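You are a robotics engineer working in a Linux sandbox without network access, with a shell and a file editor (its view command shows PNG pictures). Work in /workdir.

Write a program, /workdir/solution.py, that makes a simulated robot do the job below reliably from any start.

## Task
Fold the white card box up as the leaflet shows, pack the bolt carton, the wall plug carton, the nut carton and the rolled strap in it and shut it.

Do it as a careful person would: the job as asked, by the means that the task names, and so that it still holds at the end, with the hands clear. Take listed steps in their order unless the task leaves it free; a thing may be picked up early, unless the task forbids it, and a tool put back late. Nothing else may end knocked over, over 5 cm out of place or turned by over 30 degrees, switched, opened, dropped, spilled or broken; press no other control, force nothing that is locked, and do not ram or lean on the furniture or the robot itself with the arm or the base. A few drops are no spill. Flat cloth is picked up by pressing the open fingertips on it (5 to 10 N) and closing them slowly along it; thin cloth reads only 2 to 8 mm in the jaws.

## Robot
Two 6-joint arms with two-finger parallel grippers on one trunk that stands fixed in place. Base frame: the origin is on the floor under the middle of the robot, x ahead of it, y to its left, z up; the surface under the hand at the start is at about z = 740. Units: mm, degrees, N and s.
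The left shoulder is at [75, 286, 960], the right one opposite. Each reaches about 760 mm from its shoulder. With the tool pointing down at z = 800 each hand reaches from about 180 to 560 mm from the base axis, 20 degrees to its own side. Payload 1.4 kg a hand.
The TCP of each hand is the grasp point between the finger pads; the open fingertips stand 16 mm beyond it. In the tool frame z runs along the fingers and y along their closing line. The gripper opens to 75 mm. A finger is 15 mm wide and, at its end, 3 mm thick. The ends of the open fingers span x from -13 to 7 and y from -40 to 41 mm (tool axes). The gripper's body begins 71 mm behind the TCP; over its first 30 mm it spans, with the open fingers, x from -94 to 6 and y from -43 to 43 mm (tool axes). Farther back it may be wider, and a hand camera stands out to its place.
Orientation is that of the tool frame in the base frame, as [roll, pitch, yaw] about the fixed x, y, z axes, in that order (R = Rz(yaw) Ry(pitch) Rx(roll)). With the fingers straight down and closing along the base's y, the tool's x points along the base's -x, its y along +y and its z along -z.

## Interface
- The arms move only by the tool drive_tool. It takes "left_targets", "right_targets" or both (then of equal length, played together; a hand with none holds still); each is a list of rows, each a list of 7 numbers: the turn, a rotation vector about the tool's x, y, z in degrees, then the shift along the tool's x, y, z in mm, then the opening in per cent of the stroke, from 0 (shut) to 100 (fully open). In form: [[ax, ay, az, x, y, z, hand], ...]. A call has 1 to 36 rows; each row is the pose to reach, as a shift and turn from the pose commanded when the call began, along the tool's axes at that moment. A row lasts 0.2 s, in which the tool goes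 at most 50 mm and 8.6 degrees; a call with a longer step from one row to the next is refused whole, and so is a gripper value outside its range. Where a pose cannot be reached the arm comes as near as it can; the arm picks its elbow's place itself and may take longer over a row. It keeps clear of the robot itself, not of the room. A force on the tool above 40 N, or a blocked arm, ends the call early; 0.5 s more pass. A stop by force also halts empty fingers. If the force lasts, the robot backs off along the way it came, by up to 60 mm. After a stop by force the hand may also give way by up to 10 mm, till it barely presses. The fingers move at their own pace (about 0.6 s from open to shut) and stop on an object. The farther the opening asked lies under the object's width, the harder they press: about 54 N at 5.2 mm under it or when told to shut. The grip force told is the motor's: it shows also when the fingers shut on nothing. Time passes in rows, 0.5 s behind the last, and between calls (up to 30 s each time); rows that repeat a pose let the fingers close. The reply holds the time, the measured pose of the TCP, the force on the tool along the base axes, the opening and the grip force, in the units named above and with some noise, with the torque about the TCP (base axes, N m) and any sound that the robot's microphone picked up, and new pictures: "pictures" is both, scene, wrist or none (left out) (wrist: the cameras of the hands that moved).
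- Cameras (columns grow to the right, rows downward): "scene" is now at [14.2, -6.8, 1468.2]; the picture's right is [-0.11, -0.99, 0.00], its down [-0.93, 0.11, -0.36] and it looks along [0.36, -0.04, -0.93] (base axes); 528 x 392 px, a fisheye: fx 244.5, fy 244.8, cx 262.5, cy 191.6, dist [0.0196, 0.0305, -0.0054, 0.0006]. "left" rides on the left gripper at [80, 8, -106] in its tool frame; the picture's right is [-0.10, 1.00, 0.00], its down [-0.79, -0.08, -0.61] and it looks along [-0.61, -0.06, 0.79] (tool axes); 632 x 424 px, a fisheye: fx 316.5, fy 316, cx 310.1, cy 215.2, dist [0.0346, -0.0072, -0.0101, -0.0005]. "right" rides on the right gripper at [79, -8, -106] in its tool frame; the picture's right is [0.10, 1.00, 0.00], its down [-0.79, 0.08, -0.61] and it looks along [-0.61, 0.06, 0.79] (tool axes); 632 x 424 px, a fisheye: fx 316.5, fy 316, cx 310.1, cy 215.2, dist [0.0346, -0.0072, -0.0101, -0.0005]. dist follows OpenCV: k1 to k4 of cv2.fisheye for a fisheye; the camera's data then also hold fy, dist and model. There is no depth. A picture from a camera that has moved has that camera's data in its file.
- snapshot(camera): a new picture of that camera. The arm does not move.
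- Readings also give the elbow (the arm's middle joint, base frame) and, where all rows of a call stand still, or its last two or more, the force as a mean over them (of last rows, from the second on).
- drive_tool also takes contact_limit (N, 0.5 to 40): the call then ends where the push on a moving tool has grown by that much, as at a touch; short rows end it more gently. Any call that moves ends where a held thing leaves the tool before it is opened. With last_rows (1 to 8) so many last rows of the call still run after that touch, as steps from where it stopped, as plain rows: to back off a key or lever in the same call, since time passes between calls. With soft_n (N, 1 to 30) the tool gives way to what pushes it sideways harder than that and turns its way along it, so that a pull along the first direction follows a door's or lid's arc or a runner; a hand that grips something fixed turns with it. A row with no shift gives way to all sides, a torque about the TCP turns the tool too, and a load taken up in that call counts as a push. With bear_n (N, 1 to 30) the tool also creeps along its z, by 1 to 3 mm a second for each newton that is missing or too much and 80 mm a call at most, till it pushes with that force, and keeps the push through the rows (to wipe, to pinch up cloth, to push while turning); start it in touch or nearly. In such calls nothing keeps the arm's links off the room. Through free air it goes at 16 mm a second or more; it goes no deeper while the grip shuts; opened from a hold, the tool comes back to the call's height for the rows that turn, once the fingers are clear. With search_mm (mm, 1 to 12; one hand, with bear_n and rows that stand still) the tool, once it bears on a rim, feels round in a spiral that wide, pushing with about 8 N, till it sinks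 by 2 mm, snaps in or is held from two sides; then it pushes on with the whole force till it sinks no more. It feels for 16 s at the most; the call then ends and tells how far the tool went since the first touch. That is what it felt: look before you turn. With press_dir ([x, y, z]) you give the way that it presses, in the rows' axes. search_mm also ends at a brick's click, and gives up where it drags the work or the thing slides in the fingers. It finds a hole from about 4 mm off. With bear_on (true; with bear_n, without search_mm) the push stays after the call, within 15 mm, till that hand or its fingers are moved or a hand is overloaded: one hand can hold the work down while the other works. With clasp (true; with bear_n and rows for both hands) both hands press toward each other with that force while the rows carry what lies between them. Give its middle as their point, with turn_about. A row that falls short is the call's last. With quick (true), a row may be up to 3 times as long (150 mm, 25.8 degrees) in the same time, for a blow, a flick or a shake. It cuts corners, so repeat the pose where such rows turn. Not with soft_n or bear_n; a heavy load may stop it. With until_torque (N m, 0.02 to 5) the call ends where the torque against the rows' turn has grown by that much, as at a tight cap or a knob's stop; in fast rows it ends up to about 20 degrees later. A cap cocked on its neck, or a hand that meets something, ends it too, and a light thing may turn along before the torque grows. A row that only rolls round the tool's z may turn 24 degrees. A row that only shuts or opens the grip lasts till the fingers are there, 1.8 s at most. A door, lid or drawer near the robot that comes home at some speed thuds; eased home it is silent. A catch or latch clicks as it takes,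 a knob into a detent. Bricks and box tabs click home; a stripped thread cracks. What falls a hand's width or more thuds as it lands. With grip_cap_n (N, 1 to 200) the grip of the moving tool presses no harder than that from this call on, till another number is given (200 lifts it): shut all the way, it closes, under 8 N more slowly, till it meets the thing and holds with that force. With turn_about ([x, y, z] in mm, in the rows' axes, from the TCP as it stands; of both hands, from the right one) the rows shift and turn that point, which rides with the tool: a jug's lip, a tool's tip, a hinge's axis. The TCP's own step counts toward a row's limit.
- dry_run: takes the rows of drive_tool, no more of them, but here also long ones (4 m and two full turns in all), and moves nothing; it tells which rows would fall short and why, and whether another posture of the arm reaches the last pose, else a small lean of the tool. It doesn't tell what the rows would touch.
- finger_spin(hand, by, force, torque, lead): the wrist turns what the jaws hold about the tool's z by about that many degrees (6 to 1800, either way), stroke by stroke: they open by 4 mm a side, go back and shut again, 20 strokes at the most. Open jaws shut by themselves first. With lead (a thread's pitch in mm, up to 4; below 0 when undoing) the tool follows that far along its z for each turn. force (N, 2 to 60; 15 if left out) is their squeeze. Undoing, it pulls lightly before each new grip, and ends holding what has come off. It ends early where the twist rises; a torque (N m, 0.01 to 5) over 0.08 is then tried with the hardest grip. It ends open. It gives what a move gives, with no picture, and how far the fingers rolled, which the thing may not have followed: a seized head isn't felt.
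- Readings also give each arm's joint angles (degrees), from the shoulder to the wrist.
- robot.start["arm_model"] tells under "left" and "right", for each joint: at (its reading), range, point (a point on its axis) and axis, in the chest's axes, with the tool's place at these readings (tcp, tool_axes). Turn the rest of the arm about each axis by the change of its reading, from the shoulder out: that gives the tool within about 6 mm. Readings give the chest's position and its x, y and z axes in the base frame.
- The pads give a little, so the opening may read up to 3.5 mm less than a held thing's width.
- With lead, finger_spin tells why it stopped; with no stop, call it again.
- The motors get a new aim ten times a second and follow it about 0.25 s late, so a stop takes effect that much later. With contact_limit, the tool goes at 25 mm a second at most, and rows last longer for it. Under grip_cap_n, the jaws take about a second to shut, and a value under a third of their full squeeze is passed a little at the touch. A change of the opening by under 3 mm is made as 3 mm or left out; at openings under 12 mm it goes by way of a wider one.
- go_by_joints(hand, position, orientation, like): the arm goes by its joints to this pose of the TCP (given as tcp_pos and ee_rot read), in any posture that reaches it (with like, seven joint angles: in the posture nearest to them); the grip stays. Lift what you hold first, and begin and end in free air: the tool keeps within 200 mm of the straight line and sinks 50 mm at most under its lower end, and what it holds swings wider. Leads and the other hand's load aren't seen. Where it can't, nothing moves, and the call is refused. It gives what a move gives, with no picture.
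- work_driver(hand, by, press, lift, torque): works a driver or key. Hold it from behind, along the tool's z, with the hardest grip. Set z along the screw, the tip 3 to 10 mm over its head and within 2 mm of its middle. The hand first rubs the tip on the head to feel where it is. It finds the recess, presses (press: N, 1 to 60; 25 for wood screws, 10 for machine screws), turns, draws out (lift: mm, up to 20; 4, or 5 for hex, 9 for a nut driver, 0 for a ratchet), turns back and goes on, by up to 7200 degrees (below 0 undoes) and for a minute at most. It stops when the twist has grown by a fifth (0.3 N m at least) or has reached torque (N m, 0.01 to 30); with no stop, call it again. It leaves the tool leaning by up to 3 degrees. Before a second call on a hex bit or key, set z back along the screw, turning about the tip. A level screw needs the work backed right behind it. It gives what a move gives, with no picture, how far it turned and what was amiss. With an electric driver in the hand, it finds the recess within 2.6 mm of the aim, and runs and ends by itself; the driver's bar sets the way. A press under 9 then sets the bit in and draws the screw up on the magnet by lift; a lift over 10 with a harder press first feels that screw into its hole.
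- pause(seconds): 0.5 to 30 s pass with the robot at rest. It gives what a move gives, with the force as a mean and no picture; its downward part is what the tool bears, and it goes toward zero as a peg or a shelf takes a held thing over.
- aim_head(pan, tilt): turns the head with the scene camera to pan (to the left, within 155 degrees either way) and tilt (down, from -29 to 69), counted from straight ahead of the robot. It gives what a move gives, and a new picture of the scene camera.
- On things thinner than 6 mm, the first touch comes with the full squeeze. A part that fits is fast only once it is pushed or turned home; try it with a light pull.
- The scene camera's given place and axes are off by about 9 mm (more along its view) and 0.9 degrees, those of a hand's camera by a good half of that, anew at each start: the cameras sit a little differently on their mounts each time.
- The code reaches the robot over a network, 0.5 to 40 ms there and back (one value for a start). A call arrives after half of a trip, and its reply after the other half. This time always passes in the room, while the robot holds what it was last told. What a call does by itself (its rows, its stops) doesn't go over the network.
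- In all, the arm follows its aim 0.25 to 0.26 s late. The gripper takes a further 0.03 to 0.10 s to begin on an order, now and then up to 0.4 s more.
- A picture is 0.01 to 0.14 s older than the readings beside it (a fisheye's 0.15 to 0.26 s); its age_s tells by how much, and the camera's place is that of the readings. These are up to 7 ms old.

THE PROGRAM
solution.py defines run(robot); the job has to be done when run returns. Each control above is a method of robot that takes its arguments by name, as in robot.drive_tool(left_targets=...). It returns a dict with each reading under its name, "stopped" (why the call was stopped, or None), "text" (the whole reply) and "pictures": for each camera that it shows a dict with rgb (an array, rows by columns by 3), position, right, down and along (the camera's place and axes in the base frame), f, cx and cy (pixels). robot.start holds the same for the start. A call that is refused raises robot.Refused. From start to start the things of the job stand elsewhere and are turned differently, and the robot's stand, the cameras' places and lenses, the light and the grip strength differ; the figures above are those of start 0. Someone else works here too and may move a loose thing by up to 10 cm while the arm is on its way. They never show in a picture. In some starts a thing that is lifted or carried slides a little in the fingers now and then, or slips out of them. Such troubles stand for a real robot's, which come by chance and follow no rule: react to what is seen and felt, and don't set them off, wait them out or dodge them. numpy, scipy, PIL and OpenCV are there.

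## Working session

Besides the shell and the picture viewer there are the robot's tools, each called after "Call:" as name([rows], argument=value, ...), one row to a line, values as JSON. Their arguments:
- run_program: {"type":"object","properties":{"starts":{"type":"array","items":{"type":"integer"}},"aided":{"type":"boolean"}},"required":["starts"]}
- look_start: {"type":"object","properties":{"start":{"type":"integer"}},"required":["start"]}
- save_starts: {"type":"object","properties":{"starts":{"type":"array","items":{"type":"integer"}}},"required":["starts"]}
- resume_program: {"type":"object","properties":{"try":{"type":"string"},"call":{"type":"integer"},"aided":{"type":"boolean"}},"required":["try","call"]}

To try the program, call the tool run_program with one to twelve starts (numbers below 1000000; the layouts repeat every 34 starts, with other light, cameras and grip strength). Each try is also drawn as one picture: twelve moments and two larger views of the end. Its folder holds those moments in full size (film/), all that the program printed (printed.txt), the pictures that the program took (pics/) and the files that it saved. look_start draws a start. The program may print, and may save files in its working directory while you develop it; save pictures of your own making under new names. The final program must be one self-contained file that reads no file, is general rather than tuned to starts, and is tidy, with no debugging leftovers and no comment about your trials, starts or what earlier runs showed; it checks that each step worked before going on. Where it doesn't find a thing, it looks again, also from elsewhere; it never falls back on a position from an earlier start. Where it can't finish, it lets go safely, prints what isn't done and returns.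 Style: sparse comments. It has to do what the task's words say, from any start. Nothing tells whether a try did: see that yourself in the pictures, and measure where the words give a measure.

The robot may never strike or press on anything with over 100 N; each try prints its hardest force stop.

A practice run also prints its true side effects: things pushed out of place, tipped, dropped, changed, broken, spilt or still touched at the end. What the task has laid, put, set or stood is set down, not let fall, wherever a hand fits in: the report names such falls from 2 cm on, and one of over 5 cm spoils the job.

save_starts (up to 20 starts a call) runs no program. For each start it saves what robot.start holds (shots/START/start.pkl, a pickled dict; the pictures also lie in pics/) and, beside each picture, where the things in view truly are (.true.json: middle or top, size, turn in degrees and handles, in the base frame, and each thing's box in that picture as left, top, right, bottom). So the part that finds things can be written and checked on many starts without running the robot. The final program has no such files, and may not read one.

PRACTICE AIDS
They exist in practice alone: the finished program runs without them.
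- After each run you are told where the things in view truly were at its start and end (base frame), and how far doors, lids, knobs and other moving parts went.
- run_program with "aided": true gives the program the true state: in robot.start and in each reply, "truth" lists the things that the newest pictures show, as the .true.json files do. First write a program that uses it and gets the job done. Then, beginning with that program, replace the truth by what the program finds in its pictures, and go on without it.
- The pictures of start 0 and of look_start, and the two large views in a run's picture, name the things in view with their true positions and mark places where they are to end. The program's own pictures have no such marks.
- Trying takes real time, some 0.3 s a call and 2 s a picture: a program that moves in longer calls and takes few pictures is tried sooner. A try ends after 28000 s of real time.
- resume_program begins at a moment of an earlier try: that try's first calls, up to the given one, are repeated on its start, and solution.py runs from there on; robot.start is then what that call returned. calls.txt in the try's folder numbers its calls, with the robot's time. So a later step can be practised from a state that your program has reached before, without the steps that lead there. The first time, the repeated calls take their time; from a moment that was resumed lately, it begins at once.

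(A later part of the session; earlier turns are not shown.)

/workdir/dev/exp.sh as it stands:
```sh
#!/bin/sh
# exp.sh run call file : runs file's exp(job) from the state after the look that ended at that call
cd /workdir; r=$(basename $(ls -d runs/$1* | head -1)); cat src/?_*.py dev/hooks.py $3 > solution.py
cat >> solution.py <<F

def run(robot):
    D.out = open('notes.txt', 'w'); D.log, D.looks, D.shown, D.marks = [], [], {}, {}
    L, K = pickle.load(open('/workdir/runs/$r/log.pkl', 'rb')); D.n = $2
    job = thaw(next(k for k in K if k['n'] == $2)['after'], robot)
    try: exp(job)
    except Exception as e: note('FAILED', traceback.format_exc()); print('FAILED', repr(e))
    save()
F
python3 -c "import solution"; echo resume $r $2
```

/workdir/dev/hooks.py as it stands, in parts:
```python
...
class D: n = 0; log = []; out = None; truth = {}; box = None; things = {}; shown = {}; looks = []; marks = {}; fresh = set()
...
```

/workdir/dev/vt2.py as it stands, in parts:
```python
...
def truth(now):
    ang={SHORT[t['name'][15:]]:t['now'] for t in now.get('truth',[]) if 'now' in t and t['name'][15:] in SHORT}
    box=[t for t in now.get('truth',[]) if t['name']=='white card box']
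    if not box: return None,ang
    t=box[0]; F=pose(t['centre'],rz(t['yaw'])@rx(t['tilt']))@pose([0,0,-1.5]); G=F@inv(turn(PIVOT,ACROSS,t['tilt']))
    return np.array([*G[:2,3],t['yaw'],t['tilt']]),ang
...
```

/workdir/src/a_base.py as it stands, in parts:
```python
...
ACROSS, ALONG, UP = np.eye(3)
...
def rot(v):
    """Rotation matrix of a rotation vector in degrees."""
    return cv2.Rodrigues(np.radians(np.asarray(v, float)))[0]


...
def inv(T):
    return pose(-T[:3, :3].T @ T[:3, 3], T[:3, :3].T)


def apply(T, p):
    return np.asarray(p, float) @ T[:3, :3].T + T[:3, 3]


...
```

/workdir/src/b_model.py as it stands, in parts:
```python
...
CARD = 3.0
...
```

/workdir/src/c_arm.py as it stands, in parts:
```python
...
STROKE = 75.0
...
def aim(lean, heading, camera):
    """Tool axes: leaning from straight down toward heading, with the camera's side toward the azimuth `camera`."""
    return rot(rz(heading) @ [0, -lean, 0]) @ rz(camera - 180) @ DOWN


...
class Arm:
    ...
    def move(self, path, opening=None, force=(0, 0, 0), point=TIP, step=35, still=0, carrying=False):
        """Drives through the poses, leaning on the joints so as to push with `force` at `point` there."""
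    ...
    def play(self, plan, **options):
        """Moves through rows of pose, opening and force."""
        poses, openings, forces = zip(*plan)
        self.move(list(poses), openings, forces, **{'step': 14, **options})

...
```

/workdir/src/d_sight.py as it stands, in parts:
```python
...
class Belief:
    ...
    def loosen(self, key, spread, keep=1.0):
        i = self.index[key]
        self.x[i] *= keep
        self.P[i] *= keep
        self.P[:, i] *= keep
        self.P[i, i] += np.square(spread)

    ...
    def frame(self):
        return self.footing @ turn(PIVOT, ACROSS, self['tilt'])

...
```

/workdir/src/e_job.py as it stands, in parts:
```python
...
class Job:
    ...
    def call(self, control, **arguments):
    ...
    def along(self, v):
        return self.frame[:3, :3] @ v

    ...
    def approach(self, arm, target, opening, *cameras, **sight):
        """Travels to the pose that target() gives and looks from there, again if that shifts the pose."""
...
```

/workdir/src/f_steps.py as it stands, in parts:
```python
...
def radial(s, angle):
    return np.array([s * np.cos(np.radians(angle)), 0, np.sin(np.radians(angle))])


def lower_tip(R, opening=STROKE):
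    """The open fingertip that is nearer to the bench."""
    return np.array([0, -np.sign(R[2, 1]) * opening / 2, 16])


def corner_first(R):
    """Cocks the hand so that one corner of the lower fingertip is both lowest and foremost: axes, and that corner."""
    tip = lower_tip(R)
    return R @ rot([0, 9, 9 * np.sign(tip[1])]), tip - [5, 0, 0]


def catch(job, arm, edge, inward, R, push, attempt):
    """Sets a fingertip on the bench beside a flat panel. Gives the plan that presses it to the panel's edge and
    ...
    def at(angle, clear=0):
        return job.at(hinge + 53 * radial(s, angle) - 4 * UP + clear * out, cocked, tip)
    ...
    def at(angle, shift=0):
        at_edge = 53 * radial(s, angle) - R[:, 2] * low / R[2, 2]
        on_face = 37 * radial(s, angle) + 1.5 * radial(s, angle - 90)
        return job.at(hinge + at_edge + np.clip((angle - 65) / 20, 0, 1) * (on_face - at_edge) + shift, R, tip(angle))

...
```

```bash
cd /workdir; cat > /tmp/x.py <<'E'
def exp(job):
    arm, s = job.left, 1
    rng = np.random.default_rng(1)
    trials = [(lean, cock, push, slow) for lean in (4, 12) for cock in (0, 1) for push in (4, 8, 13) for slow in (0, 1)]
    for k in rng.permutation(len(trials)):
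        lean, cock, push, slow = trials[k]; depth = -4
        R = aim(lean, 180, 90); tip = lower_tip(R)
        if cock: R, tip = corner_first(R)
        edge, inward = np.array([154.5, -25, 0]), -ACROSS
        beside = edge - 7 * inward
        job.approach(arm, lambda: job.at(beside + 16 * UP, R, tip), STROKE, loose={'far side': 1})
        arm.move(job.at(beside + depth * UP, R, tip), step=9, point=tip, still=1)
        def st(): return apply(inv(job.frame) @ arm.tool, tip)[::2], (job.frame[:3,:3].T @ arm.force)[::2]
        a = st()
        arm.play([(job.at([*edge[:2], depth], R, tip), STROKE, f * push * job.along(inward)) for f in ((0, .25, .5, .75, 1) if slow else (.5, 1, 1))], step=8, point=tip, still=1); b = st()
        hs = [*np.arange(depth, 3, 0.4), 4, 6, 8] if slow else [*np.arange(depth, 1, 0.8), 2, 4, 6, 8]
        arm.play([(job.at([*edge[:2], z], R, tip), STROKE, push * job.along(inward)) for z in hs], step=8, point=tip, still=1); c = st(); job.call('snapshot', camera='left')
        print(trials[k], 'dn', *a, 'push', *b, 'up', *c, 'ANGLE', round(D.truth['far side'],1), D.box[:3])
        arm.move([job.at(edge + 8 * UP, R, tip), job.at(edge + [8, 0, 10], R, tip), job.at(edge + [8, 0, 18], R, tip)], point=tip)
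E
sh dev/exp.sh 066_start1 81 /tmp/x.py
```

```text
resume 066_start1 81
```

Call:
resume_program(try="066_start1", call=81, aided=true)

```text
start 1: the program ran to its end; ended at 161 s after 7 calls; force stops 0; side effects: fittings box is still touched; picture: runs/067_start1/film.png
truly, at the start (base frame, mm): white card box middle [439.0, 238.0, 741.0], turned 1.0 degrees; bolt carton middle [625.0, -117.0, 763.0], turned -106.0 degrees; white card box inside top [439.0, 240.0, 743.0], turned 1.0 degrees; wall plug carton middle [550.0, -117.0, 763.0], turned -106.0 degrees; nut carton middle [494.0, -49.0, 763.0], turned -106.0 degrees; rolled strap middle [415.0, -104.0, 763.0], turned -106.0 degrees; white card box left side middle [311.0, 236.0, 741.0], turned to -0.0 degrees (shut 90.0, open 0.0); white card box left front ear middle [313.0, 133.0, 741.0], turned to -0.0 degrees (shut 90.0, open 0.0); white card box front wall middle [441.0, 135.0, 741.0], turned to -0.0 degrees (shut 90.0, open 0.0); white card box left back ear middle [309.0, 338.0, 741.0], turned to 0.0 degrees (shut 90.0, open 0.0); white card box back wall middle [437.0, 341.0, 741.0], turned to -0.0 degrees (shut 90.0, open 0.0); white card box wall top middle [442.0, 105.0, 741.0], turned to -0.0 degrees (shut 90.0, open 0.0); white card box inner wall middle [442.0, 76.0, 741.0], turned to -0.0 degrees (shut 90.0, open 0.0); wax tin middle [420.0, -265.0, 761.0], turned -90.0 degrees; white card box right side middle [567.0, 240.0, 741.0], turned to 0.0 degrees (shut 90.0, open 0.0); fittings board middle [524.0, -89.0, 746.0], turned -106.0 degrees
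truly, at the end (base frame, mm): white card box middle [415.0, 265.0, 741.0], turned 0.0 degrees; bolt carton middle [625.0, -117.0, 763.0], turned -106.0 degrees; white card box inside top [415.0, 266.0, 743.0], turned 0.0 degrees; wall plug carton middle [550.0, -117.0, 763.0], turned -106.0 degrees; white card box front wall middle [415.0, 161.0, 742.0], turned to 0.1 degrees (shut 90.0, open 0.0); white card box right side middle [543.0, 264.0, 742.0], turned to 0.8 degrees (shut 90.0, open 0.0); white card box wall top middle [414.0, 131.0, 742.0], turned to -0.0 degrees (shut 90.0, open 0.0); white card box right front ear middle [543.0, 161.0, 742.0], turned to 0.0 degrees (shut 90.0, open 0.0); white card box inner wall middle [414.0, 102.0, 742.0], turned to 0.0 degrees (shut 90.0, open 0.0); white card box left front ear middle [308.0, 163.0, 768.0], turned to -0.4 degrees (shut 90.0, open 0.0); white card box left side middle [309.0, 265.0, 768.0], turned to 80.4 degrees (shut 90.0, open 0.0); white card box right back ear middle [544.0, 367.0, 742.0], turned to 0.2 degrees (shut 90.0, open 0.0); white card box back wall middle [416.0, 368.0, 741.0], turned to 0.0 degrees (shut 90.0, open 0.0); fittings box leaflet middle [734.0, 285.0, 883.0], turned -90.0 degrees; white card box left back ear middle [309.0, 368.0, 768.0], turned to -0.4 degrees (shut 90.0, open 0.0); white card box right lid wing middle [533.0, 469.0, 742.0], turned to 0.1 degrees (shut 90.0, open 0.0)
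truly, parts that move: white card box left side turns from 90 (shut) to 0 (open) degrees: -0 at the start, -0 to 138.3 on the way, 80.4 at the end; white card box left front ear turns from 90 (shut) to 0 (open) degrees: -0 at the start, -7.4 to 0.3 on the way, -0.4 at the end; white card box front wall turns from 90 (shut) to 0 (open) degrees: -0 at the start, -0 to 0.1 on the way, 0.1 at the end; white card box left back ear turns from 90 (shut) to 0 (open) degrees: 0 at the start, -7.4 to 0.1 on the way, -0.4 at the end; white card box back wall turns from 90 (shut) to 0 (open) degrees: -0 at the start, -0 to -0 on the way, 0 at the end; white card box wall top turns from 90 (shut) to 0 (open) degrees: -0 at the start, -0 to -0 on the way, -0 at the end; white card box inner wall turns from 90 (shut) to 0 (open) degrees: -0 at the start, -0 to -0 on the way, 0 at the end; white card box right side turns from 90 (shut) to 0 (open) degrees: 0 at the start, 0 to 0.8 on the way, 0.8 at the end
(4, 0, 4, 1) dn [158.   -2.2] [-4.1  8.2] push [155.8  -1.7] [-1.5  2.1] up [142.8   6.2] [ 0.1 -1.2] ANGLE 0.8 [415. 265.   0.]
FAILED Failed('the left arm cannot reach [536. 259. 784.]')
```

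```bash
cd /workdir; cat > /tmp/x.py <<'E'
def exp(job):
    arm, s = job.left, 1
    rng = np.random.default_rng(1)
    trials = [(lean, cock, push, slow) for lean in (3, 10) for cock in (0, 1) for push in (4, 8, 13) for slow in (0, 1)]
    for k in rng.permutation(len(trials)):
      try:
        lean, cock, push, slow = trials[k]; depth = -4
        R = aim(lean, 180, 90); tip = lower_tip(R)
        if cock: R, tip = corner_first(R)
        edge, inward = np.array([154.5, -25, 0]), -ACROSS
        beside = edge - 7 * inward
        job.approach(arm, lambda: job.at(beside + 16 * UP, R, tip), STROKE, loose={'far side': 1})
        arm.move(job.at(beside + depth * UP, R, tip), step=9, point=tip, still=1)
        def st(): return apply(inv(job.frame) @ arm.tool, tip)[::2], (job.frame[:3,:3].T @ arm.force)[::2]
        a = st()
        arm.play([(job.at([*edge[:2], depth], R, tip), STROKE, f * push * job.along(inward)) for f in ((0, .25, .5, .75, 1) if slow else (.5, 1, 1))], step=8, point=tip, still=1); b = st()
        hs = [*np.arange(depth, 3, 0.4), 4, 6, 8] if slow else [*np.arange(depth, 1, 0.8), 2, 4, 6, 8]
        arm.play([(job.at([*edge[:2], z], R, tip), STROKE, push * job.along(inward)) for z in hs], step=8, point=tip, still=1); c = st(); job.call('snapshot', camera='left')
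        print(trials[k], 'dn', *a, 'push', *b, 'up', c[0], 'ANGLE', round(D.truth['far side'],1), D.box[2])
        arm.move([job.at(edge + 8 * UP, R, tip), job.at(edge + [8, 0, 10], R, tip), job.at(edge + [8, 0, 18], R, tip)], point=tip)
      except Failed as e: print(trials[k], e)
E
sh dev/exp.sh 066_start8 88 /tmp/x.py
```

```text
resume 066_start8 88
```

Call:
resume_program(try="066_start8", call=88, aided=true)

```text
start 8: the program ran to its end; ended at 414 s after 168 calls; force stops 0; side effects: fittings box is still touched; picture: runs/068_start8/film.png
truly, at the start (base frame, mm): white card box middle [430.0, 139.0, 741.0], turned 2.0 degrees; bolt carton middle [522.0, -155.0, 763.0], turned 106.0 degrees; white card box inside top [430.0, 141.0, 743.0], turned 2.0 degrees; wall plug carton middle [586.0, -115.0, 763.0], turned 106.0 degrees; nut carton middle [669.0, -143.0, 763.0], turned 106.0 degrees; rolled strap middle [707.0, -54.0, 763.0], turned 106.0 degrees; wax tin lid middle [420.0, -460.0, 746.0], turned -90.0 degrees; wax pad middle [380.0, -388.0, 750.0], turned -90.0 degrees; white card box left side middle [302.0, 134.0, 741.0], turned to -0.0 degrees (shut 90.0, open 0.0); white card box left back ear middle [298.0, 236.0, 741.0], turned to 0.0 degrees (shut 90.0, open 0.0); white card box left front ear middle [306.0, 31.0, 741.0], turned to -0.0 degrees (shut 90.0, open 0.0); wax tin middle [420.0, -315.0, 761.0], turned -90.0 degrees; white card box back wall middle [426.0, 242.0, 741.0], turned to -0.0 degrees (shut 90.0, open 0.0); white card box front wall middle [434.0, 36.0, 741.0], turned to -0.0 degrees (shut 90.0, open 0.0); white card box wall top middle [436.0, 6.0, 741.0], turned to -0.0 degrees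 (shut 90.0, open 0.0); white card box left lid wing middle [305.0, 339.0, 741.0], turned to 0.0 degrees (shut 90.0, open 0.0)
truly, at the end (base frame, mm): white card box middle [393.0, 255.0, 741.0], turned 3.0 degrees; white card box inside top [393.0, 256.0, 743.0], turned 3.0 degrees; wall plug carton middle [586.0, -115.0, 763.0], turned 106.0 degrees; nut carton middle [669.0, -143.0, 763.0], turned 106.0 degrees; rolled strap middle [707.0, -54.0, 763.0], turned 106.0 degrees; white card box front wall middle [397.0, 151.0, 742.0], turned to 0.1 degrees (shut 90.0, open 0.0); white card box right side middle [521.0, 260.0, 742.0], turned to 0.6 degrees (shut 90.0, open 0.0); white card box wall top middle [399.0, 122.0, 742.0], turned to -0.1 degrees (shut 90.0, open 0.0); white card box inner wall middle [400.0, 92.0, 742.0], turned to -0.0 degrees (shut 90.0, open 0.0); white card box right front ear middle [525.0, 158.0, 742.0], turned to 0.1 degrees (shut 90.0, open 0.0); white card box left front ear middle [292.0, 148.0, 768.0], turned to 0.2 degrees (shut 90.0, open 0.0); white card box left side middle [288.0, 250.0, 768.0], turned to 81.7 degrees (shut 90.0, open 0.0); white card box right back ear middle [516.0, 363.0, 742.0], turned to 0.1 degrees (shut 90.0, open 0.0); white card box back wall middle [388.0, 358.0, 741.0], turned to 0.0 degrees (shut 90.0, open 0.0); white card box left back ear middle [283.0, 352.0, 768.0], turned to 0.3 degrees (shut 90.0, open 0.0); fittings box leaflet middle [735.0, 235.0, 883.0], turned -90.0 degrees
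truly, parts that move: white card box left side turns from 90 (shut) to 0 (open) degrees: -0 at the start, -0 to 140.8 on the way, 81.7 at the end; white card box left back ear turns from 90 (shut) to 0 (open) degrees: 0 at the start, -12.6 to 0.3 on the way, 0.3 at the end; white card box left front ear turns from 90 (shut) to 0 (open) degrees: -0 at the start, -12.6 to 0.3 on the way, 0.2 at the end; white card box back wall turns from 90 (shut) to 0 (open) degrees: -0 at the start, -0 to 0.1 on the way, 0 at the end; white card box front wall turns from 90 (shut) to 0 (open) degrees: -0 at the start, -0 to 0.1 on the way, 0.1 at the end; white card box wall top turns from 90 (shut) to 0 (open) degrees: -0 at the start, -0.1 to -0 on the way, -0.1 at the end; white card box left lid wing turns from 90 (shut) to 0 (open) degrees: 0 at the start, 0 to 0 on the way, -0 at the end; white card box lid flap turns from 90 (shut) to 0 (open) degrees: 0 at the start, 0 to 0 on the way, 0 at the end
(3, 0, 4, 1) dn [158.8  -2.8] [ 1.4 12.2] push [155.9  -1.8] [4.3 4.2] up [142.7   7.5] ANGLE 1.0 2.0
(10, 1, 8, 1) dn [160.   -1.7] [2.7 8.2] push [157.5  -1.1] [-0.4  1.9] up [157.8   4.7] ANGLE 6.4 2.0
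(3, 1, 4, 1) dn [159.4  -1.9] [-3.2  8. ] push [154.9  -1.8] [0.5 0.7] up [143.4   6.5] ANGLE 0.7 2.0
(10, 0, 13, 1) dn [159.5  -1.5] [2.  9.2] push [159.6  -1.3] [4.3 6.1] up [160.7   4.9] ANGLE 5.3 2.0
(10, 0, 13, 0) dn [159.2  -1. ] [4.3 8.6] push [159.8  -0.9] [5.  5.8] up [161.3   5.3] ANGLE 4.0 2.0
(10, 1, 13, 1) dn [160.6  -1.7] [-4.1  7.2] push [159.7   0.2] [10.8  7.2] up [160.    5.8] ANGLE 4.7 2.0
(10, 1, 13, 0) dn [159.3  -1.2] [-4.5  7.7] push [160.  -0.] [6.2 5. ] up [160.8   6.6] ANGLE 5.5 2.0
(10, 0, 8, 1) dn [159.9  -1.4] [-3.7  7.4] push [156.9  -0.8] [0.3 4.6] up [158.    5.9] ANGLE 5.0 2.0
(10, 1, 8, 0) dn [159.7  -1.4] [1.5 9.4] push [159.9  -1. ] [7.7 5.8] up [157.7   7.3] ANGLE 7.3 2.0
(3, 1, 13, 1) dn [160.1  -1.5] [-2.1  6.7] push [158.5  -0.1] [9.8 7.1] up [159.7   6.8] ANGLE 5.2 2.0
(3, 0, 8, 0) dn [158.1  -0.9] [-1.3  8.8] push [160.1  -0.1] [4.8 6.1] up [157.4   6.1] ANGLE 4.8 2.0
(10, 0, 4, 0) dn [158.8  -1. ] [ 2.6 13. ] push [156.   -0.2] [-2.3  2.9] up [143.   8.] ANGLE 0.8 2.0
(3, 1, 13, 0) dn [159.8  -1.5] [-3.8  8. ] push [159.2   0.9] [9.6 7.5] up [160.    6.1] ANGLE 4.7 2.0
(3, 0, 8, 1) dn [158.4  -0.4] [-1.7  9.4] push [160.3   0.8] [7.  8.2] up [157.5   6.6] ANGLE 5.4 2.0
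(3, 0, 13, 0) dn [159.7  -0.4] [ 0.1 11.8] push [161.2   0.8] [8.8 8.7] up [160.4   3.9] ANGLE 1.7 2.0
(3, 0, 13, 1) dn [159.9  -0.7] [-1.5 13. ] push [159.1   1. ] [4.8 8.2] up [160.1   4.3] ANGLE 2.4 2.0
(3, 1, 8, 0) dn [159.5  -0.7] [-0.6 12. ] push [161.4   0.1] [4.1 5.6] up [157.7   6.9] ANGLE 5.6 2.0
(3, 0, 4, 0) dn [158.6  -0.4] [-2.7  9.5] push [156.7  -0.1] [-0.9  2.6] up [155.    6.9] ANGLE 5.8 3.0
(3, 1, 8, 1) dn [159.2  -1. ] [-5. 11.] push [160.3   1. ] [6.6 6.5] up [156.5   7.4] ANGLE 6.3 3.0
(10, 0, 8, 0) dn [160.2  -0.5] [0.1 9.5] push [156.8  -0.3] [1.6 4.6] up [157.9   5.3] ANGLE 4.3 3.0
(10, 1, 4, 0) dn [159.1  -0.8] [0.5 9.6] push [155.5   0.2] [-2.8  2.3] up [144.6   8.7] ANGLE 0.8 3.0
(10, 0, 4, 1) dn [160.1  -1. ] [ 1.4 10.5] push [160.7  -0.6] [6.3 5. ] up [141.8   6.8] ANGLE 0.7 3.0
(3, 1, 4, 0) dn [159.8  -0.2] [-2.1  7.7] push [160.1   0.3] [3.  3.3] up [143.5   6.4] ANGLE 1.0 3.0
(10, 1, 4, 1) dn [159.3  -0.4] [-4.1  9.7] push [158.4  -0.5] [4.3 5.2] up [155.7   6.8] ANGLE 7.0 3.0
```

```bash
cd /workdir; cat > /tmp/x.py <<'E'
def exp(job):
    arm, s = job.left, 1
    rng = np.random.default_rng(1)
    trials = [(v, cock, paused) for v in (10, -25) for cock in (0, 1) for paused in (0, 1)] * 3
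    for k in rng.permutation(len(trials)):
      try:
        v, cock, paused = trials[k]; depth, lean, push = -4, 8, 10
        R = aim(lean, 180, 90); tip = lower_tip(R)
        if cock: R, tip = corner_first(R)
        edge, inward = np.array([154.5, v, 0]), -ACROSS
        beside = edge - 7 * inward
        job.approach(arm, lambda: job.at(beside + 16 * UP, R, tip), STROKE, loose={'far side': 1})
        arm.move(job.at(beside + depth * UP, R, tip), step=9, point=tip, still=1)
        def st(): return apply(inv(job.frame) @ arm.tool, tip)[::2], (job.frame[:3,:3].T @ arm.force)[::2]
        a = b = st()
        plan = [(job.at([*edge[:2], z], R, tip), STROKE, min(1, 0.5 + 0.5 * i) * push * job.along(inward)) for i, z in enumerate([depth, depth, *np.arange(depth, 1, 0.8), 2, 4, 6, 8])]
        if paused: arm.play(plan[:3], step=8, point=tip, still=1); b = st(); plan = plan[2:]
        arm.play(plan, step=8, point=tip, still=1); c = st(); job.call('snapshot', camera='left')
        print(trials[k], 'dn', a[0], 'push', b[0], 'up', c[0], 'ANGLE', round(D.truth['far side'],1), D.box[2])
        arm.move([job.at(edge + 8 * UP, R, tip), job.at(edge + [8, 0, 10], R, tip), job.at(edge + [8, 0, 18], R, tip)], point=tip)
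      except Failed as e: print(trials[k], e)
E
sh dev/exp.sh 066_start8 88 /tmp/x.py
```

```text
resume 066_start8 88
```

Call:
resume_program(try="066_start8", call=88, aided=true)

```text
start 8: the program ran to its end; ended at 374 s after 156 calls; force stops 0; side effects: fittings box is still touched; picture: runs/069_start8/film.png
truly, at the start (base frame, mm): white card box middle [430.0, 139.0, 741.0], turned 2.0 degrees; bolt carton middle [522.0, -155.0, 763.0], turned 106.0 degrees; white card box inside top [430.0, 141.0, 743.0], turned 2.0 degrees; wall plug carton middle [586.0, -115.0, 763.0], turned 106.0 degrees; nut carton middle [669.0, -143.0, 763.0], turned 106.0 degrees; rolled strap middle [707.0, -54.0, 763.0], turned 106.0 degrees; wax tin lid middle [420.0, -460.0, 746.0], turned -90.0 degrees; wax pad middle [380.0, -388.0, 750.0], turned -90.0 degrees; white card box left side middle [302.0, 134.0, 741.0], turned to -0.0 degrees (shut 90.0, open 0.0); white card box left back ear middle [298.0, 236.0, 741.0], turned to 0.0 degrees (shut 90.0, open 0.0); white card box left front ear middle [306.0, 31.0, 741.0], turned to -0.0 degrees (shut 90.0, open 0.0); wax tin middle [420.0, -315.0, 761.0], turned -90.0 degrees; white card box back wall middle [426.0, 242.0, 741.0], turned to -0.0 degrees (shut 90.0, open 0.0); white card box front wall middle [434.0, 36.0, 741.0], turned to -0.0 degrees (shut 90.0, open 0.0); white card box wall top middle [436.0, 6.0, 741.0], turned to -0.0 degrees (shut 90.0, open 0.0); white card box left lid wing middle [305.0, 339.0, 741.0], turned to 0.0 degrees (shut 90.0, open 0.0)
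truly, at the end (base frame, mm): white card box middle [393.0, 254.0, 741.0], turned 2.0 degrees; white card box inside top [393.0, 256.0, 743.0], turned 2.0 degrees; wall plug carton middle [586.0, -115.0, 763.0], turned 106.0 degrees; nut carton middle [669.0, -143.0, 763.0], turned 106.0 degrees; rolled strap middle [707.0, -54.0, 763.0], turned 106.0 degrees; white card box front wall middle [397.0, 151.0, 742.0], turned to 0.1 degrees (shut 90.0, open 0.0); white card box right side middle [521.0, 260.0, 742.0], turned to 0.2 degrees (shut 90.0, open 0.0); white card box wall top middle [399.0, 121.0, 742.0], turned to -0.1 degrees (shut 90.0, open 0.0); white card box right back ear middle [517.0, 362.0, 742.0], turned to 0.1 degrees (shut 90.0, open 0.0); white card box inner wall middle [400.0, 92.0, 742.0], turned to -0.0 degrees (shut 90.0, open 0.0); white card box left front ear middle [292.0, 147.0, 768.0], turned to 0.2 degrees (shut 90.0, open 0.0); white card box left side middle [288.0, 250.0, 768.0], turned to 81.8 degrees (shut 90.0, open 0.0); white card box right front ear middle [525.0, 157.0, 742.0], turned to 0.1 degrees (shut 90.0, open 0.0); white card box back wall middle [389.0, 357.0, 741.0], turned to 0.0 degrees (shut 90.0, open 0.0); white card box right lid wing middle [501.0, 463.0, 742.0], turned to 0.0 degrees (shut 90.0, open 0.0); white card box left back ear middle [284.0, 352.0, 768.0], turned to 0.3 degrees (shut 90.0, open 0.0)
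truly, parts that move: white card box left side turns from 90 (shut) to 0 (open) degrees: -0 at the start, -0 to 81.9 on the way, 81.8 at the end; white card box left back ear turns from 90 (shut) to 0 (open) degrees: 0 at the start, 0 to 0.3 on the way, 0.3 at the end; white card box left front ear turns from 90 (shut) to 0 (open) degrees: -0 at the start, -0 to 0.3 on the way, 0.2 at the end; white card box back wall turns from 90 (shut) to 0 (open) degrees: -0 at the start, -0 to -0 on the way, 0 at the end; white card box front wall turns from 90 (shut) to 0 (open) degrees: -0 at the start, -0 to 0.1 on the way, 0.1 at the end; white card box wall top turns from 90 (shut) to 0 (open) degrees: -0 at the start, -0.1 to -0 on the way, -0.1 at the end; white card box left lid wing turns from 90 (shut) to 0 (open) degrees: 0 at the start, 0 to 0 on the way, -0 at the end; white card box inner wall turns from 90 (shut) to 0 (open) degrees: -0 at the start, -0 to -0 on the way, -0 at the end
(10, 0, 1) dn [159.3  -2.4] push [159.2  -1.2] up [160.    5.2] ANGLE 5.4 2.0
(-25, 0, 1) dn [158.5  -2. ] push [158.9  -1.2] up [158.3   6.6] ANGLE 6.7 2.0
(-25, 1, 1) dn [159.7  -2.4] push [158.   -0.9] up [158.   8.] ANGLE 9.4 2.0
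(10, 0, 1) dn [158.1  -1.9] push [158.4  -0.9] up [159.1   5.6] ANGLE 5.3 2.0
(10, 0, 0) dn [159.5  -2. ] push [159.5  -2. ] up [158.9   6.2] ANGLE 6.4 2.0
(-25, 1, 1) dn [159.7  -1.2] push [157.8   0.3] up [157.6   6.4] ANGLE 6.2 2.0
(-25, 1, 0) dn [160.7  -0.9] push [160.7  -0.9] up [158.8   6.1] ANGLE 5.0 2.0
(-25, 1, 1) dn [159.5  -1. ] push [160.1  -0.2] up [159.1   6.8] ANGLE 5.4 2.0
(-25, 0, 0) dn [158.9  -0.5] push [158.9  -0.5] up [160.    7.8] ANGLE 6.4 2.0
(10, 1, 1) dn [159.8  -1.8] push [158.   -0.8] up [158.6   6.8] ANGLE 6.0 2.0
(10, 1, 0) dn [160.   -1.4] push [160.   -1.4] up [159.3   6.4] ANGLE 5.8 2.0
(-25, 0, 0) dn [158.7  -0.8] push [158.7  -0.8] up [158.8   5.9] ANGLE 4.7 2.0
(10, 1, 0) dn [158.3  -1.2] push [158.3  -1.2] up [159.2   5.9] ANGLE 4.9 2.0
(10, 1, 1) dn [160.6  -1.5] push [158.7  -0. ] up [159.1   6.4] ANGLE 6.2 2.0
(-25, 0, 0) dn [159.1  -1. ] push [159.1  -1. ] up [159.    6.9] ANGLE 6.4 2.0
(-25, 0, 1) dn [159.4  -0.7] push [159.8   0.7] up [159.2   5.7] ANGLE 4.4 2.0
(10, 0, 0) dn [159.7  -1.4] push [159.7  -1.4] up [159.3   6.9] ANGLE 6.3 2.0
(10, 0, 0) dn [160.2  -0.8] push [160.2  -0.8] up [159.3   7.5] ANGLE 5.9 2.0
(10, 0, 1) dn [159.9  -1. ] push [162.5  -0.4] up [159.8   6.3] ANGLE 4.7 2.0
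(-25, 1, 0) dn [159.4  -0.6] push [159.4  -0.6] up [158.4   6.3] ANGLE 5.3 2.0
(10, 1, 0) dn [160.8  -1. ] push [160.8  -1. ] up [158.7   6.5] ANGLE 5.4 2.0
(-25, 0, 1) dn [159.7  -1.1] push [162.4  -0.2] up [159.1   6. ] ANGLE 4.6 2.0
(-25, 1, 0) dn [160.1  -1.4] push [160.1  -1.4] up [158.7   7.8] ANGLE 7.4 2.0
(10, 1, 1) dn [159.5  -0.9] push [158.1   0.1] up [158.8   6.2] ANGLE 5.5 2.0
```

```bash
cd /workdir; cat > /tmp/x.py <<'E'
def exp(job):
    arm, s = job.left, 1
    R, hinge, push = aim(8, 180, 90), np.array([101.5, 10, CARD / 2]), 10
    for end in (8, 14, 14, 20, 20, 26, 26, 32, 38, 50):
        out, (cocked, tip) = s * ACROSS, corner_first(R)
        def at(angle, clear=0):
            return job.at(hinge + 53 * radial(s, angle) - 4 * UP + clear * out, cocked, tip)
        job.belief.loosen('far side', 2)
        plan = catch(job, arm, hinge + 53 * out, -out, R, push, 0)
        plan += [(at(t), STROKE, job.along(push * (t - 85) / 75 * radial(s, t / 2) + 2 * radial(s, t + 90))) for t in range(14, end + 1, 6)]
        arm.play(plan, step=8, point=tip, still=2)
        c = apply(inv(job.frame) @ arm.tool, tip); F = job.frame[:3,:3].T @ arm.force; job.call('snapshot', camera='left'); a = D.truth['far side']
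        arm.move([at(max(10, end - 10), 8), at(10, 16)], point=tip, still=2); job.call('snapshot', camera='left')
        print(end, c, F, 'ANGLE', a, 'after', D.truth['far side'], D.box[2])
E
sh dev/exp.sh 066_start8 88 /tmp/x.py
```

```text
resume 066_start8 88
```

Call:
resume_program(try="066_start8", call=88, aided=true)

```text
start 8: the program ran to its end; ended at 253 s after 70 calls; force stops 0; side effects: fittings box is still touched; picture: runs/070_start8/film.png
truly, at the start (base frame, mm): white card box middle [430.0, 139.0, 741.0], turned 2.0 degrees; bolt carton middle [522.0, -155.0, 763.0], turned 106.0 degrees; white card box inside top [430.0, 141.0, 743.0], turned 2.0 degrees; wall plug carton middle [586.0, -115.0, 763.0], turned 106.0 degrees; nut carton middle [669.0, -143.0, 763.0], turned 106.0 degrees; rolled strap middle [707.0, -54.0, 763.0], turned 106.0 degrees; wax tin lid middle [420.0, -460.0, 746.0], turned -90.0 degrees; wax pad middle [380.0, -388.0, 750.0], turned -90.0 degrees; white card box left side middle [302.0, 134.0, 741.0], turned to -0.0 degrees (shut 90.0, open 0.0); white card box left back ear middle [298.0, 236.0, 741.0], turned to 0.0 degrees (shut 90.0, open 0.0); white card box left front ear middle [306.0, 31.0, 741.0], turned to -0.0 degrees (shut 90.0, open 0.0); wax tin middle [420.0, -315.0, 761.0], turned -90.0 degrees; white card box back wall middle [426.0, 242.0, 741.0], turned to -0.0 degrees (shut 90.0, open 0.0); white card box front wall middle [434.0, 36.0, 741.0], turned to -0.0 degrees (shut 90.0, open 0.0); white card box wall top middle [436.0, 6.0, 741.0], turned to -0.0 degrees (shut 90.0, open 0.0); white card box left lid wing middle [305.0, 339.0, 741.0], turned to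 0.0 degrees (shut 90.0, open 0.0)
truly, at the end (base frame, mm): white card box middle [391.0, 255.0, 741.0], turned 4.0 degrees; white card box inside top [391.0, 257.0, 743.0], turned 4.0 degrees; wall plug carton middle [586.0, -115.0, 763.0], turned 106.0 degrees; nut carton middle [669.0, -143.0, 763.0], turned 106.0 degrees; rolled strap middle [707.0, -54.0, 763.0], turned 106.0 degrees; white card box front wall middle [398.0, 152.0, 742.0], turned to 0.1 degrees (shut 90.0, open 0.0); white card box right side middle [519.0, 264.0, 741.0], turned to 0.0 degrees (shut 90.0, open 0.0); white card box wall top middle [400.0, 122.0, 742.0], turned to -0.1 degrees (shut 90.0, open 0.0); white card box right back ear middle [511.0, 366.0, 742.0], turned to 0.2 degrees (shut 90.0, open 0.0); white card box inner wall middle [402.0, 93.0, 742.0], turned to -0.0 degrees (shut 90.0, open 0.0); white card box left front ear middle [293.0, 145.0, 768.0], turned to 0.3 degrees (shut 90.0, open 0.0); white card box left side middle [286.0, 248.0, 768.0], turned to 81.8 degrees (shut 90.0, open 0.0); white card box right front ear middle [525.0, 161.0, 742.0], turned to 0.1 degrees (shut 90.0, open 0.0); white card box back wall middle [384.0, 358.0, 742.0], turned to 0.0 degrees (shut 90.0, open 0.0); white card box right lid wing middle [494.0, 467.0, 742.0], turned to 0.1 degrees (shut 90.0, open 0.0); white card box left back ear middle [279.0, 350.0, 768.0], turned to 0.3 degrees (shut 90.0, open 0.0)
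truly, parts that move: white card box left side turns from 90 (shut) to 0 (open) degrees: -0 at the start, -0 to 81.9 on the way, 81.8 at the end; white card box left back ear turns from 90 (shut) to 0 (open) degrees: 0 at the start, 0 to 0.3 on the way, 0.3 at the end; white card box left front ear turns from 90 (shut) to 0 (open) degrees: -0 at the start, -0 to 0.3 on the way, 0.3 at the end; white card box back wall turns from 90 (shut) to 0 (open) degrees: -0 at the start, -0 to -0 on the way, 0 at the end; white card box front wall turns from 90 (shut) to 0 (open) degrees: -0 at the start, -0 to 0.1 on the way, 0.1 at the end; white card box wall top turns from 90 (shut) to 0 (open) degrees: -0 at the start, -0.1 to -0 on the way, -0.1 at the end; white card box left lid wing turns from 90 (shut) to 0 (open) degrees: 0 at the start, 0 to 0 on the way, -0 at the end; white card box inner wall turns from 90 (shut) to 0 (open) degrees: -0 at the start, -0 to -0 on the way, -0 at the end
8 [158.9   9.6   5.4] [ 6.3  0.7 -1.4] ANGLE 6.8 after 0.1 2.0
14 [157.6  10.5   8.8] [ 6.   1.  -1.9] ANGLE 10.0 after 0.0 2.0
14 [158.3   8.8   8.6] [ 9.6  0.3 -2.8] ANGLE 9.0 after 0.0 2.0
20 [157.4  10.2  11.6] [ 7.7  0.  -3.1] ANGLE 11.5 after 0.0 2.0
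20 [156.8   9.1  11.4] [10.4  0.6 -2.9] ANGLE 11.9 after 0.0 2.0
26 [121.2  12.9  16.8] [ 3.8 -1.3 -0.9] ANGLE 0.0 after 0.0 2.0
26 [121.   14.6  16.1] [ 1.9 -0.  -0.4] ANGLE 0.0 after 0.0 3.0
32 [121.5  13.6  22. ] [ 3.5  0.1 -0.5] ANGLE 0.0 after 0.0 3.0
38 [118.8  12.8  25.3] [ 3.4  0.9 -0.8] ANGLE 0.0 after 0.0 4.0
50 [115.9  10.2  33.4] [ 3.1 -0.5 -1.8] ANGLE 0.0 after 0.0 4.0
```

```bash
cd /workdir; cat > /tmp/x.py <<'E'
def exp(job):
    arm, s = job.left, 1
    R, hinge = aim(8, 180, 90), np.array([101.5, -40, CARD / 2])
    for push in (6, 8, 10, 12, 14, 17):
        out, (cocked, tip) = s * ACROSS, corner_first(R)
        def at(angle, clear=0):
            return job.at(hinge + 53 * radial(s, angle) - 1.5 * UP + clear * out, cocked, tip)
        job.belief.loosen('far side', 2)
        arm.play(catch(job, arm, hinge + 53 * out, -out, R, push, 0)[:-1], step=8, point=tip)
        rows = []
        for t in (6, 10, 13, 16, 19, 22, 26, 30, 35, 40):
            arm.move(at(t), force=job.along(-push * radial(s, t) + min(t / 4, 3) * radial(s, t + 90)), point=tip, still=1)
            c = apply(inv(job.frame) @ arm.tool, tip) - hinge; F = job.frame[:3,:3].T @ arm.force; job.call('snapshot', camera='left'); a = D.truth['far side']
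            rows.append(f'{t}:{a:.1f}/{np.degrees(np.arctan2(c[2], c[0])):.1f}/F{F @ radial(s, a):.1f},{-F @ radial(s, a + 90):.1f}')
            if a < 3: break
        arm.move([at(max(10, t - 10), 8), at(10, 16)], point=tip, still=2); job.call('snapshot', camera='left')
        print(push, *rows, 'after', D.truth['far side'], D.box[:3])
        if D.truth['far side'] > 3: break
E
sh dev/exp.sh 066_start8 88 /tmp/x.py
```

```text
resume 066_start8 88
```

Call:
resume_program(try="066_start8", call=88, aided=true)

```text
start 8: the program ran to its end; ended at 235 s after 80 calls; force stops 0; side effects: fittings box is still touched; picture: runs/071_start8/film.png
truly, at the start (base frame, mm): white card box middle [430.0, 139.0, 741.0], turned 2.0 degrees; bolt carton middle [522.0, -155.0, 763.0], turned 106.0 degrees; white card box inside top [430.0, 141.0, 743.0], turned 2.0 degrees; wall plug carton middle [586.0, -115.0, 763.0], turned 106.0 degrees; nut carton middle [669.0, -143.0, 763.0], turned 106.0 degrees; rolled strap middle [707.0, -54.0, 763.0], turned 106.0 degrees; wax tin lid middle [420.0, -460.0, 746.0], turned -90.0 degrees; wax pad middle [380.0, -388.0, 750.0], turned -90.0 degrees; white card box left side middle [302.0, 134.0, 741.0], turned to -0.0 degrees (shut 90.0, open 0.0); white card box left back ear middle [298.0, 236.0, 741.0], turned to 0.0 degrees (shut 90.0, open 0.0); white card box left front ear middle [306.0, 31.0, 741.0], turned to -0.0 degrees (shut 90.0, open 0.0); wax tin middle [420.0, -315.0, 761.0], turned -90.0 degrees; white card box back wall middle [426.0, 242.0, 741.0], turned to -0.0 degrees (shut 90.0, open 0.0); white card box front wall middle [434.0, 36.0, 741.0], turned to -0.0 degrees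 (shut 90.0, open 0.0); white card box wall top middle [436.0, 6.0, 741.0], turned to -0.0 degrees (shut 90.0, open 0.0); white card box left lid wing middle [305.0, 339.0, 741.0], turned to 0.0 degrees (shut 90.0, open 0.0)
truly, at the end (base frame, mm): white card box middle [387.0, 256.0, 741.0], turned 5.0 degrees; white card box inside top [387.0, 257.0, 743.0], turned 5.0 degrees; wall plug carton middle [586.0, -115.0, 763.0], turned 106.0 degrees; nut carton middle [669.0, -143.0, 763.0], turned 106.0 degrees; rolled strap middle [707.0, -54.0, 763.0], turned 106.0 degrees; white card box front wall middle [396.0, 153.0, 742.0], turned to 0.1 degrees (shut 90.0, open 0.0); white card box right side middle [514.0, 268.0, 742.0], turned to 1.2 degrees (shut 90.0, open 0.0); white card box wall top middle [399.0, 123.0, 742.0], turned to -0.1 degrees (shut 90.0, open 0.0); white card box right front ear middle [524.0, 166.0, 742.0], turned to 0.1 degrees (shut 90.0, open 0.0); white card box inner wall middle [402.0, 94.0, 742.0], turned to -0.0 degrees (shut 90.0, open 0.0); white card box left front ear middle [292.0, 144.0, 768.0], turned to 0.3 degrees (shut 90.0, open 0.0); white card box left side middle [282.0, 246.0, 768.0], turned to 81.7 degrees (shut 90.0, open 0.0); white card box right back ear middle [505.0, 370.0, 742.0], turned to 0.2 degrees (shut 90.0, open 0.0); white card box back wall middle [377.0, 359.0, 741.0], turned to 0.0 degrees (shut 90.0, open 0.0); white card box left back ear middle [273.0, 348.0, 768.0], turned to 0.3 degrees (shut 90.0, open 0.0); fittings box leaflet middle [735.0, 235.0, 883.0], turned -90.0 degrees
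truly, parts that move: white card box left side turns from 90 (shut) to 0 (open) degrees: -0 at the start, -0 to 81.9 on the way, 81.7 at the end; white card box left back ear turns from 90 (shut) to 0 (open) degrees: 0 at the start, 0 to 0.3 on the way, 0.3 at the end; white card box left front ear turns from 90 (shut) to 0 (open) degrees: -0 at the start, -0 to 0.3 on the way, 0.3 at the end; white card box back wall turns from 90 (shut) to 0 (open) degrees: -0 at the start, -0 to -0 on the way, 0 at the end; white card box front wall turns from 90 (shut) to 0 (open) degrees: -0 at the start, -0 to 0.1 on the way, 0.1 at the end; white card box wall top turns from 90 (shut) to 0 (open) degrees: -0 at the start, -0.1 to -0 on the way, -0.1 at the end; white card box left lid wing turns from 90 (shut) to 0 (open) degrees: 0 at the start, 0 to 0 on the way, -0 at the end; white card box inner wall turns from 90 (shut) to 0 (open) degrees: -0 at the start, -0 to -0 on the way, -0 at the end
6 6:1.0/2.4/F3.1,5.6 after 1.0 [395. 252.   2.]
8 6:3.7/1.7/F9.4,4.1 10:4.1/2.0/F1.4,9.7 13:5.3/4.0/F9.4,12.3 16:5.6/4.2/F3.5,11.6 19:7.7/6.6/F9.3,13.3 22:8.6/8.3/F8.0,15.1 26:10.8/10.9/F2.3,17.7 30:0.0/44.0/F3.3,1.2 after 0.0 [393. 254.   3.]
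10 6:2.5/1.0/F-0.2,6.9 after 1.0 [393. 254.   3.]
12 6:3.3/1.5/F1.9,6.4 10:3.7/2.9/F13.6,5.1 13:4.5/3.5/F5.6,9.5 16:4.8/4.7/F12.5,9.0 19:7.3/7.1/F2.1,12.4 22:7.4/8.1/F8.3,12.6 26:9.2/10.1/F7.1,14.4 30:10.1/12.2/F12.0,16.2 35:12.3/14.3/F11.7,18.0 40:-0.1/16.4/F14.4,14.0 after 0.0 [390. 256.   5.]
14 6:0.9/1.8/F13.0,2.6 after 1.2 [389. 256.   5.]
17 6:1.1/1.5/F14.9,0.4 after 1.2 [387. 256.   5.]
```

```bash
cd /workdir; grep LOW runs/071_start8/notes.txt | head -4 | cut -c1-150; sed -i 's/\[101.5, -40, CARD/[101.5, 10, CARD/; s/for push in (6, 8, 10, 12, 14, 17)/for push in (7, 9, 11, 13, 15, 18)/' /tmp/x.py; sh dev/exp.sh 066_start8 88 /tmp/x.py
```

```text
[88]   LOW elbow/gap/limit/plate/block travel<approach<catch left [34.7 13.5  3.5 66.  48.5] [ 15.9  69.8  44.5  76.8  95.5 -83.3]
[90]   LOW elbow/gap/limit/plate/block catch<exp left [43.6 12.7 12.1 66.  38. ] [ 15.7  72.2  43.6  74.4  94.8 -83.2]
[91]   LOW elbow/gap/limit/plate/block exp left [48.9 -6.6  9.7 66.  48.9] [ 16.6  68.3  48.9  78.3  93.1 -80.8]
[92]   LOW elbow/gap/limit/plate/block exp left [49.4 -3.2  9.4 66.  56.8] [ 16.6  68.   49.4  78.6  93.3 -80.7]
resume 066_start8 88
```

Call:
resume_program(try="066_start8", call=88, aided=true)

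```text
start 8: the program ran to its end; ended at 235 s after 92 calls; force stops 0; side effects: fittings box is still touched; picture: runs/072_start8/film.png
truly, at the start (base frame, mm): white card box middle [430.0, 139.0, 741.0], turned 2.0 degrees; bolt carton middle [522.0, -155.0, 763.0], turned 106.0 degrees; white card box inside top [430.0, 141.0, 743.0], turned 2.0 degrees; wall plug carton middle [586.0, -115.0, 763.0], turned 106.0 degrees; nut carton middle [669.0, -143.0, 763.0], turned 106.0 degrees; rolled strap middle [707.0, -54.0, 763.0], turned 106.0 degrees; wax tin lid middle [420.0, -460.0, 746.0], turned -90.0 degrees; wax pad middle [380.0, -388.0, 750.0], turned -90.0 degrees; white card box left side middle [302.0, 134.0, 741.0], turned to -0.0 degrees (shut 90.0, open 0.0); white card box left back ear middle [298.0, 236.0, 741.0], turned to 0.0 degrees (shut 90.0, open 0.0); white card box left front ear middle [306.0, 31.0, 741.0], turned to -0.0 degrees (shut 90.0, open 0.0); wax tin middle [420.0, -315.0, 761.0], turned -90.0 degrees; white card box back wall middle [426.0, 242.0, 741.0], turned to -0.0 degrees (shut 90.0, open 0.0); white card box front wall middle [434.0, 36.0, 741.0], turned to -0.0 degrees (shut 90.0, open 0.0); white card box wall top middle [436.0, 6.0, 741.0], turned to -0.0 degrees (shut 90.0, open 0.0); white card box left lid wing middle [305.0, 339.0, 741.0], turned to 0.0 degrees (shut 90.0, open 0.0)
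truly, at the end (base frame, mm): white card box middle [379.0, 256.0, 741.0], turned 8.0 degrees; white card box inside top [379.0, 258.0, 743.0], turned 8.0 degrees; wall plug carton middle [586.0, -115.0, 763.0], turned 106.0 degrees; nut carton middle [669.0, -143.0, 763.0], turned 106.0 degrees; rolled strap middle [707.0, -54.0, 763.0], turned 106.0 degrees; white card box front wall middle [394.0, 154.0, 742.0], turned to 0.1 degrees (shut 90.0, open 0.0); white card box right side middle [506.0, 274.0, 744.0], turned to 6.2 degrees (shut 90.0, open 0.0); white card box wall top middle [398.0, 124.0, 742.0], turned to -0.1 degrees (shut 90.0, open 0.0); white card box inner wall middle [402.0, 95.0, 742.0], turned to -0.0 degrees (shut 90.0, open 0.0); white card box left front ear middle [290.0, 139.0, 768.0], turned to 0.3 degrees (shut 90.0, open 0.0); white card box right back ear middle [491.0, 376.0, 744.0], turned to 0.2 degrees (shut 90.0, open 0.0); white card box right front ear middle [520.0, 173.0, 744.0], turned to 0.1 degrees (shut 90.0, open 0.0); white card box left side middle [275.0, 241.0, 768.0], turned to 81.8 degrees (shut 90.0, open 0.0); white card box back wall middle [364.0, 358.0, 741.0], turned to 0.0 degrees (shut 90.0, open 0.0); white card box left back ear middle [260.0, 342.0, 768.0], turned to 0.3 degrees (shut 90.0, open 0.0); white card box right lid wing middle [466.0, 475.0, 742.0], turned to 0.1 degrees (shut 90.0, open 0.0)
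truly, parts that move: white card box left side turns from 90 (shut) to 0 (open) degrees: -0 at the start, -0 to 81.9 on the way, 81.8 at the end; white card box left back ear turns from 90 (shut) to 0 (open) degrees: 0 at the start, 0 to 0.3 on the way, 0.3 at the end; white card box left front ear turns from 90 (shut) to 0 (open) degrees: -0 at the start, -0 to 0.3 on the way, 0.3 at the end; white card box back wall turns from 90 (shut) to 0 (open) degrees: -0 at the start, -0 to -0 on the way, 0 at the end; white card box front wall turns from 90 (shut) to 0 (open) degrees: -0 at the start, -0 to 0.1 on the way, 0.1 at the end; white card box wall top turns from 90 (shut) to 0 (open) degrees: -0 at the start, -0.1 to -0 on the way, -0.1 at the end; white card box left lid wing turns from 90 (shut) to 0 (open) degrees: 0 at the start, 0 to 0 on the way, -0 at the end; white card box inner wall turns from 90 (shut) to 0 (open) degrees: -0 at the start, -0 to -0 on the way, -0 at the end
7 6:7.2/3.3/F9.8,3.9 10:0.0/11.5/F-0.1,0.5 after 0.0 [395. 253.   2.]
9 6:8.5/5.7/F2.9,1.2 10:8.5/6.2/F9.8,4.1 13:11.0/8.0/F5.7,2.6 16:12.1/9.9/F9.7,5.0 19:0.0/27.4/F3.9,0.4 after 0.0 [395. 253.   2.]
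11 6:4.1/2.8/F10.9,2.6 10:6.9/5.4/F10.9,2.9 13:8.1/6.8/F8.9,3.5 16:9.6/8.6/F9.3,3.9 19:12.8/11.5/F10.8,4.9 22:14.3/13.4/F10.9,5.1 26:0.0/53.6/F2.5,1.2 after 0.0 [393. 254.   3.]
13 6:4.1/2.7/F6.9,1.4 10:9.8/7.6/F5.4,2.5 13:8.3/7.1/F12.2,3.6 16:10.2/9.6/F12.8,4.2 19:11.9/11.3/F12.1,4.9 22:13.8/13.8/F9.8,5.2 26:0.0/77.4/F0.0,1.1 after 0.0 [387. 255.   5.]
15 6:3.9/2.3/F7.0,1.8 10:6.8/5.5/F7.0,2.9 13:7.2/6.7/F12.9,3.4 16:7.9/8.4/F11.4,3.5 19:10.4/11.5/F11.8,4.8 22:12.2/13.4/F10.1,4.6 26:15.3/16.8/F12.7,4.9 30:17.3/20.0/F11.0,6.2 35:22.4/25.8/F12.4,5.4 40:24.6/28.8/F11.8,6.5 after 6.2 [379. 256.   8.]
```

```bash
cd /workdir; cat > /tmp/x.py <<'E'
def exp(job):
    arm, s = job.left, 1
    R0, hinge, out = aim(8, 180, 90), np.array([101.5, 10, CARD / 2]), ACROSS
    for push, roll, top in ((8, -20, 16), (8, -14, 16), (9, -20, 18), (7, -20, 18), (8, -20, 50)):
        y = lower_tip(R0)[1]; A = np.array([-5, y, 16])
        def R(tilt, yaw): return R0 @ rot([0, 0, yaw * np.sign(y)]) @ rot([0, tilt, 0])
        job.belief.loosen('far side', 2)
        edge = np.array([154.5, 10, 0]); beside = edge + 7 * out
        job.approach(arm, lambda: job.at(beside + 16 * UP, R(2, 7), A), STROKE)
        arm.move(job.at(beside - 4 * UP, R(2, 7), A), step=9, point=A, still=1)
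        def row(z, tilt, yaw, f=1, lift=0): return job.at(edge + z * UP, R(tilt, yaw), A), STROKE, job.along(-f * push * out + lift * UP)
        def st(tag):
            F = job.frame[:3,:3].T @ arm.force; job.call('snapshot', camera='left'); print('   ', tag, apply(inv(job.frame) @ arm.tool, A), F, D.truth['far side'])
        print(push, roll, top)
        arm.play([row(-4, 2, 7, 0.5), row(-4, 2, 7), row(-2, 2, 7), row(0, 2, 7), row(2, 2, 7, 1, 0.5), row(4, 0, 7, 1, 1), row(6, -5, 7, 1, 2), row(6, roll, 7, 1, 2)], step=8, point=A, still=1); st('tilted')
        arm.play([row(6, roll, -8, 1, 2)], step=8, point=A, still=1); st('yawed')
        def at(angle, clear=0): return job.at(hinge + 53 * radial(s, angle) - 1.5 * UP + clear * out, R(roll, -8), A)
        arm.play([(at(t), STROKE, job.along(-push * (85 - t) / 75 * radial(s, t / 2) + min(t / 3, 4.5) * radial(s, t + 90))) for t in np.arange(10, top + 1, 4)], step=8, point=A, still=2); st('up')
        arm.move([at(max(10, top - 10), 8), at(max(10, top - 22), 16)], point=A, still=2); st('after')
E
sh dev/exp.sh 066_start8 88 /tmp/x.py
```

```text
resume 066_start8 88
```

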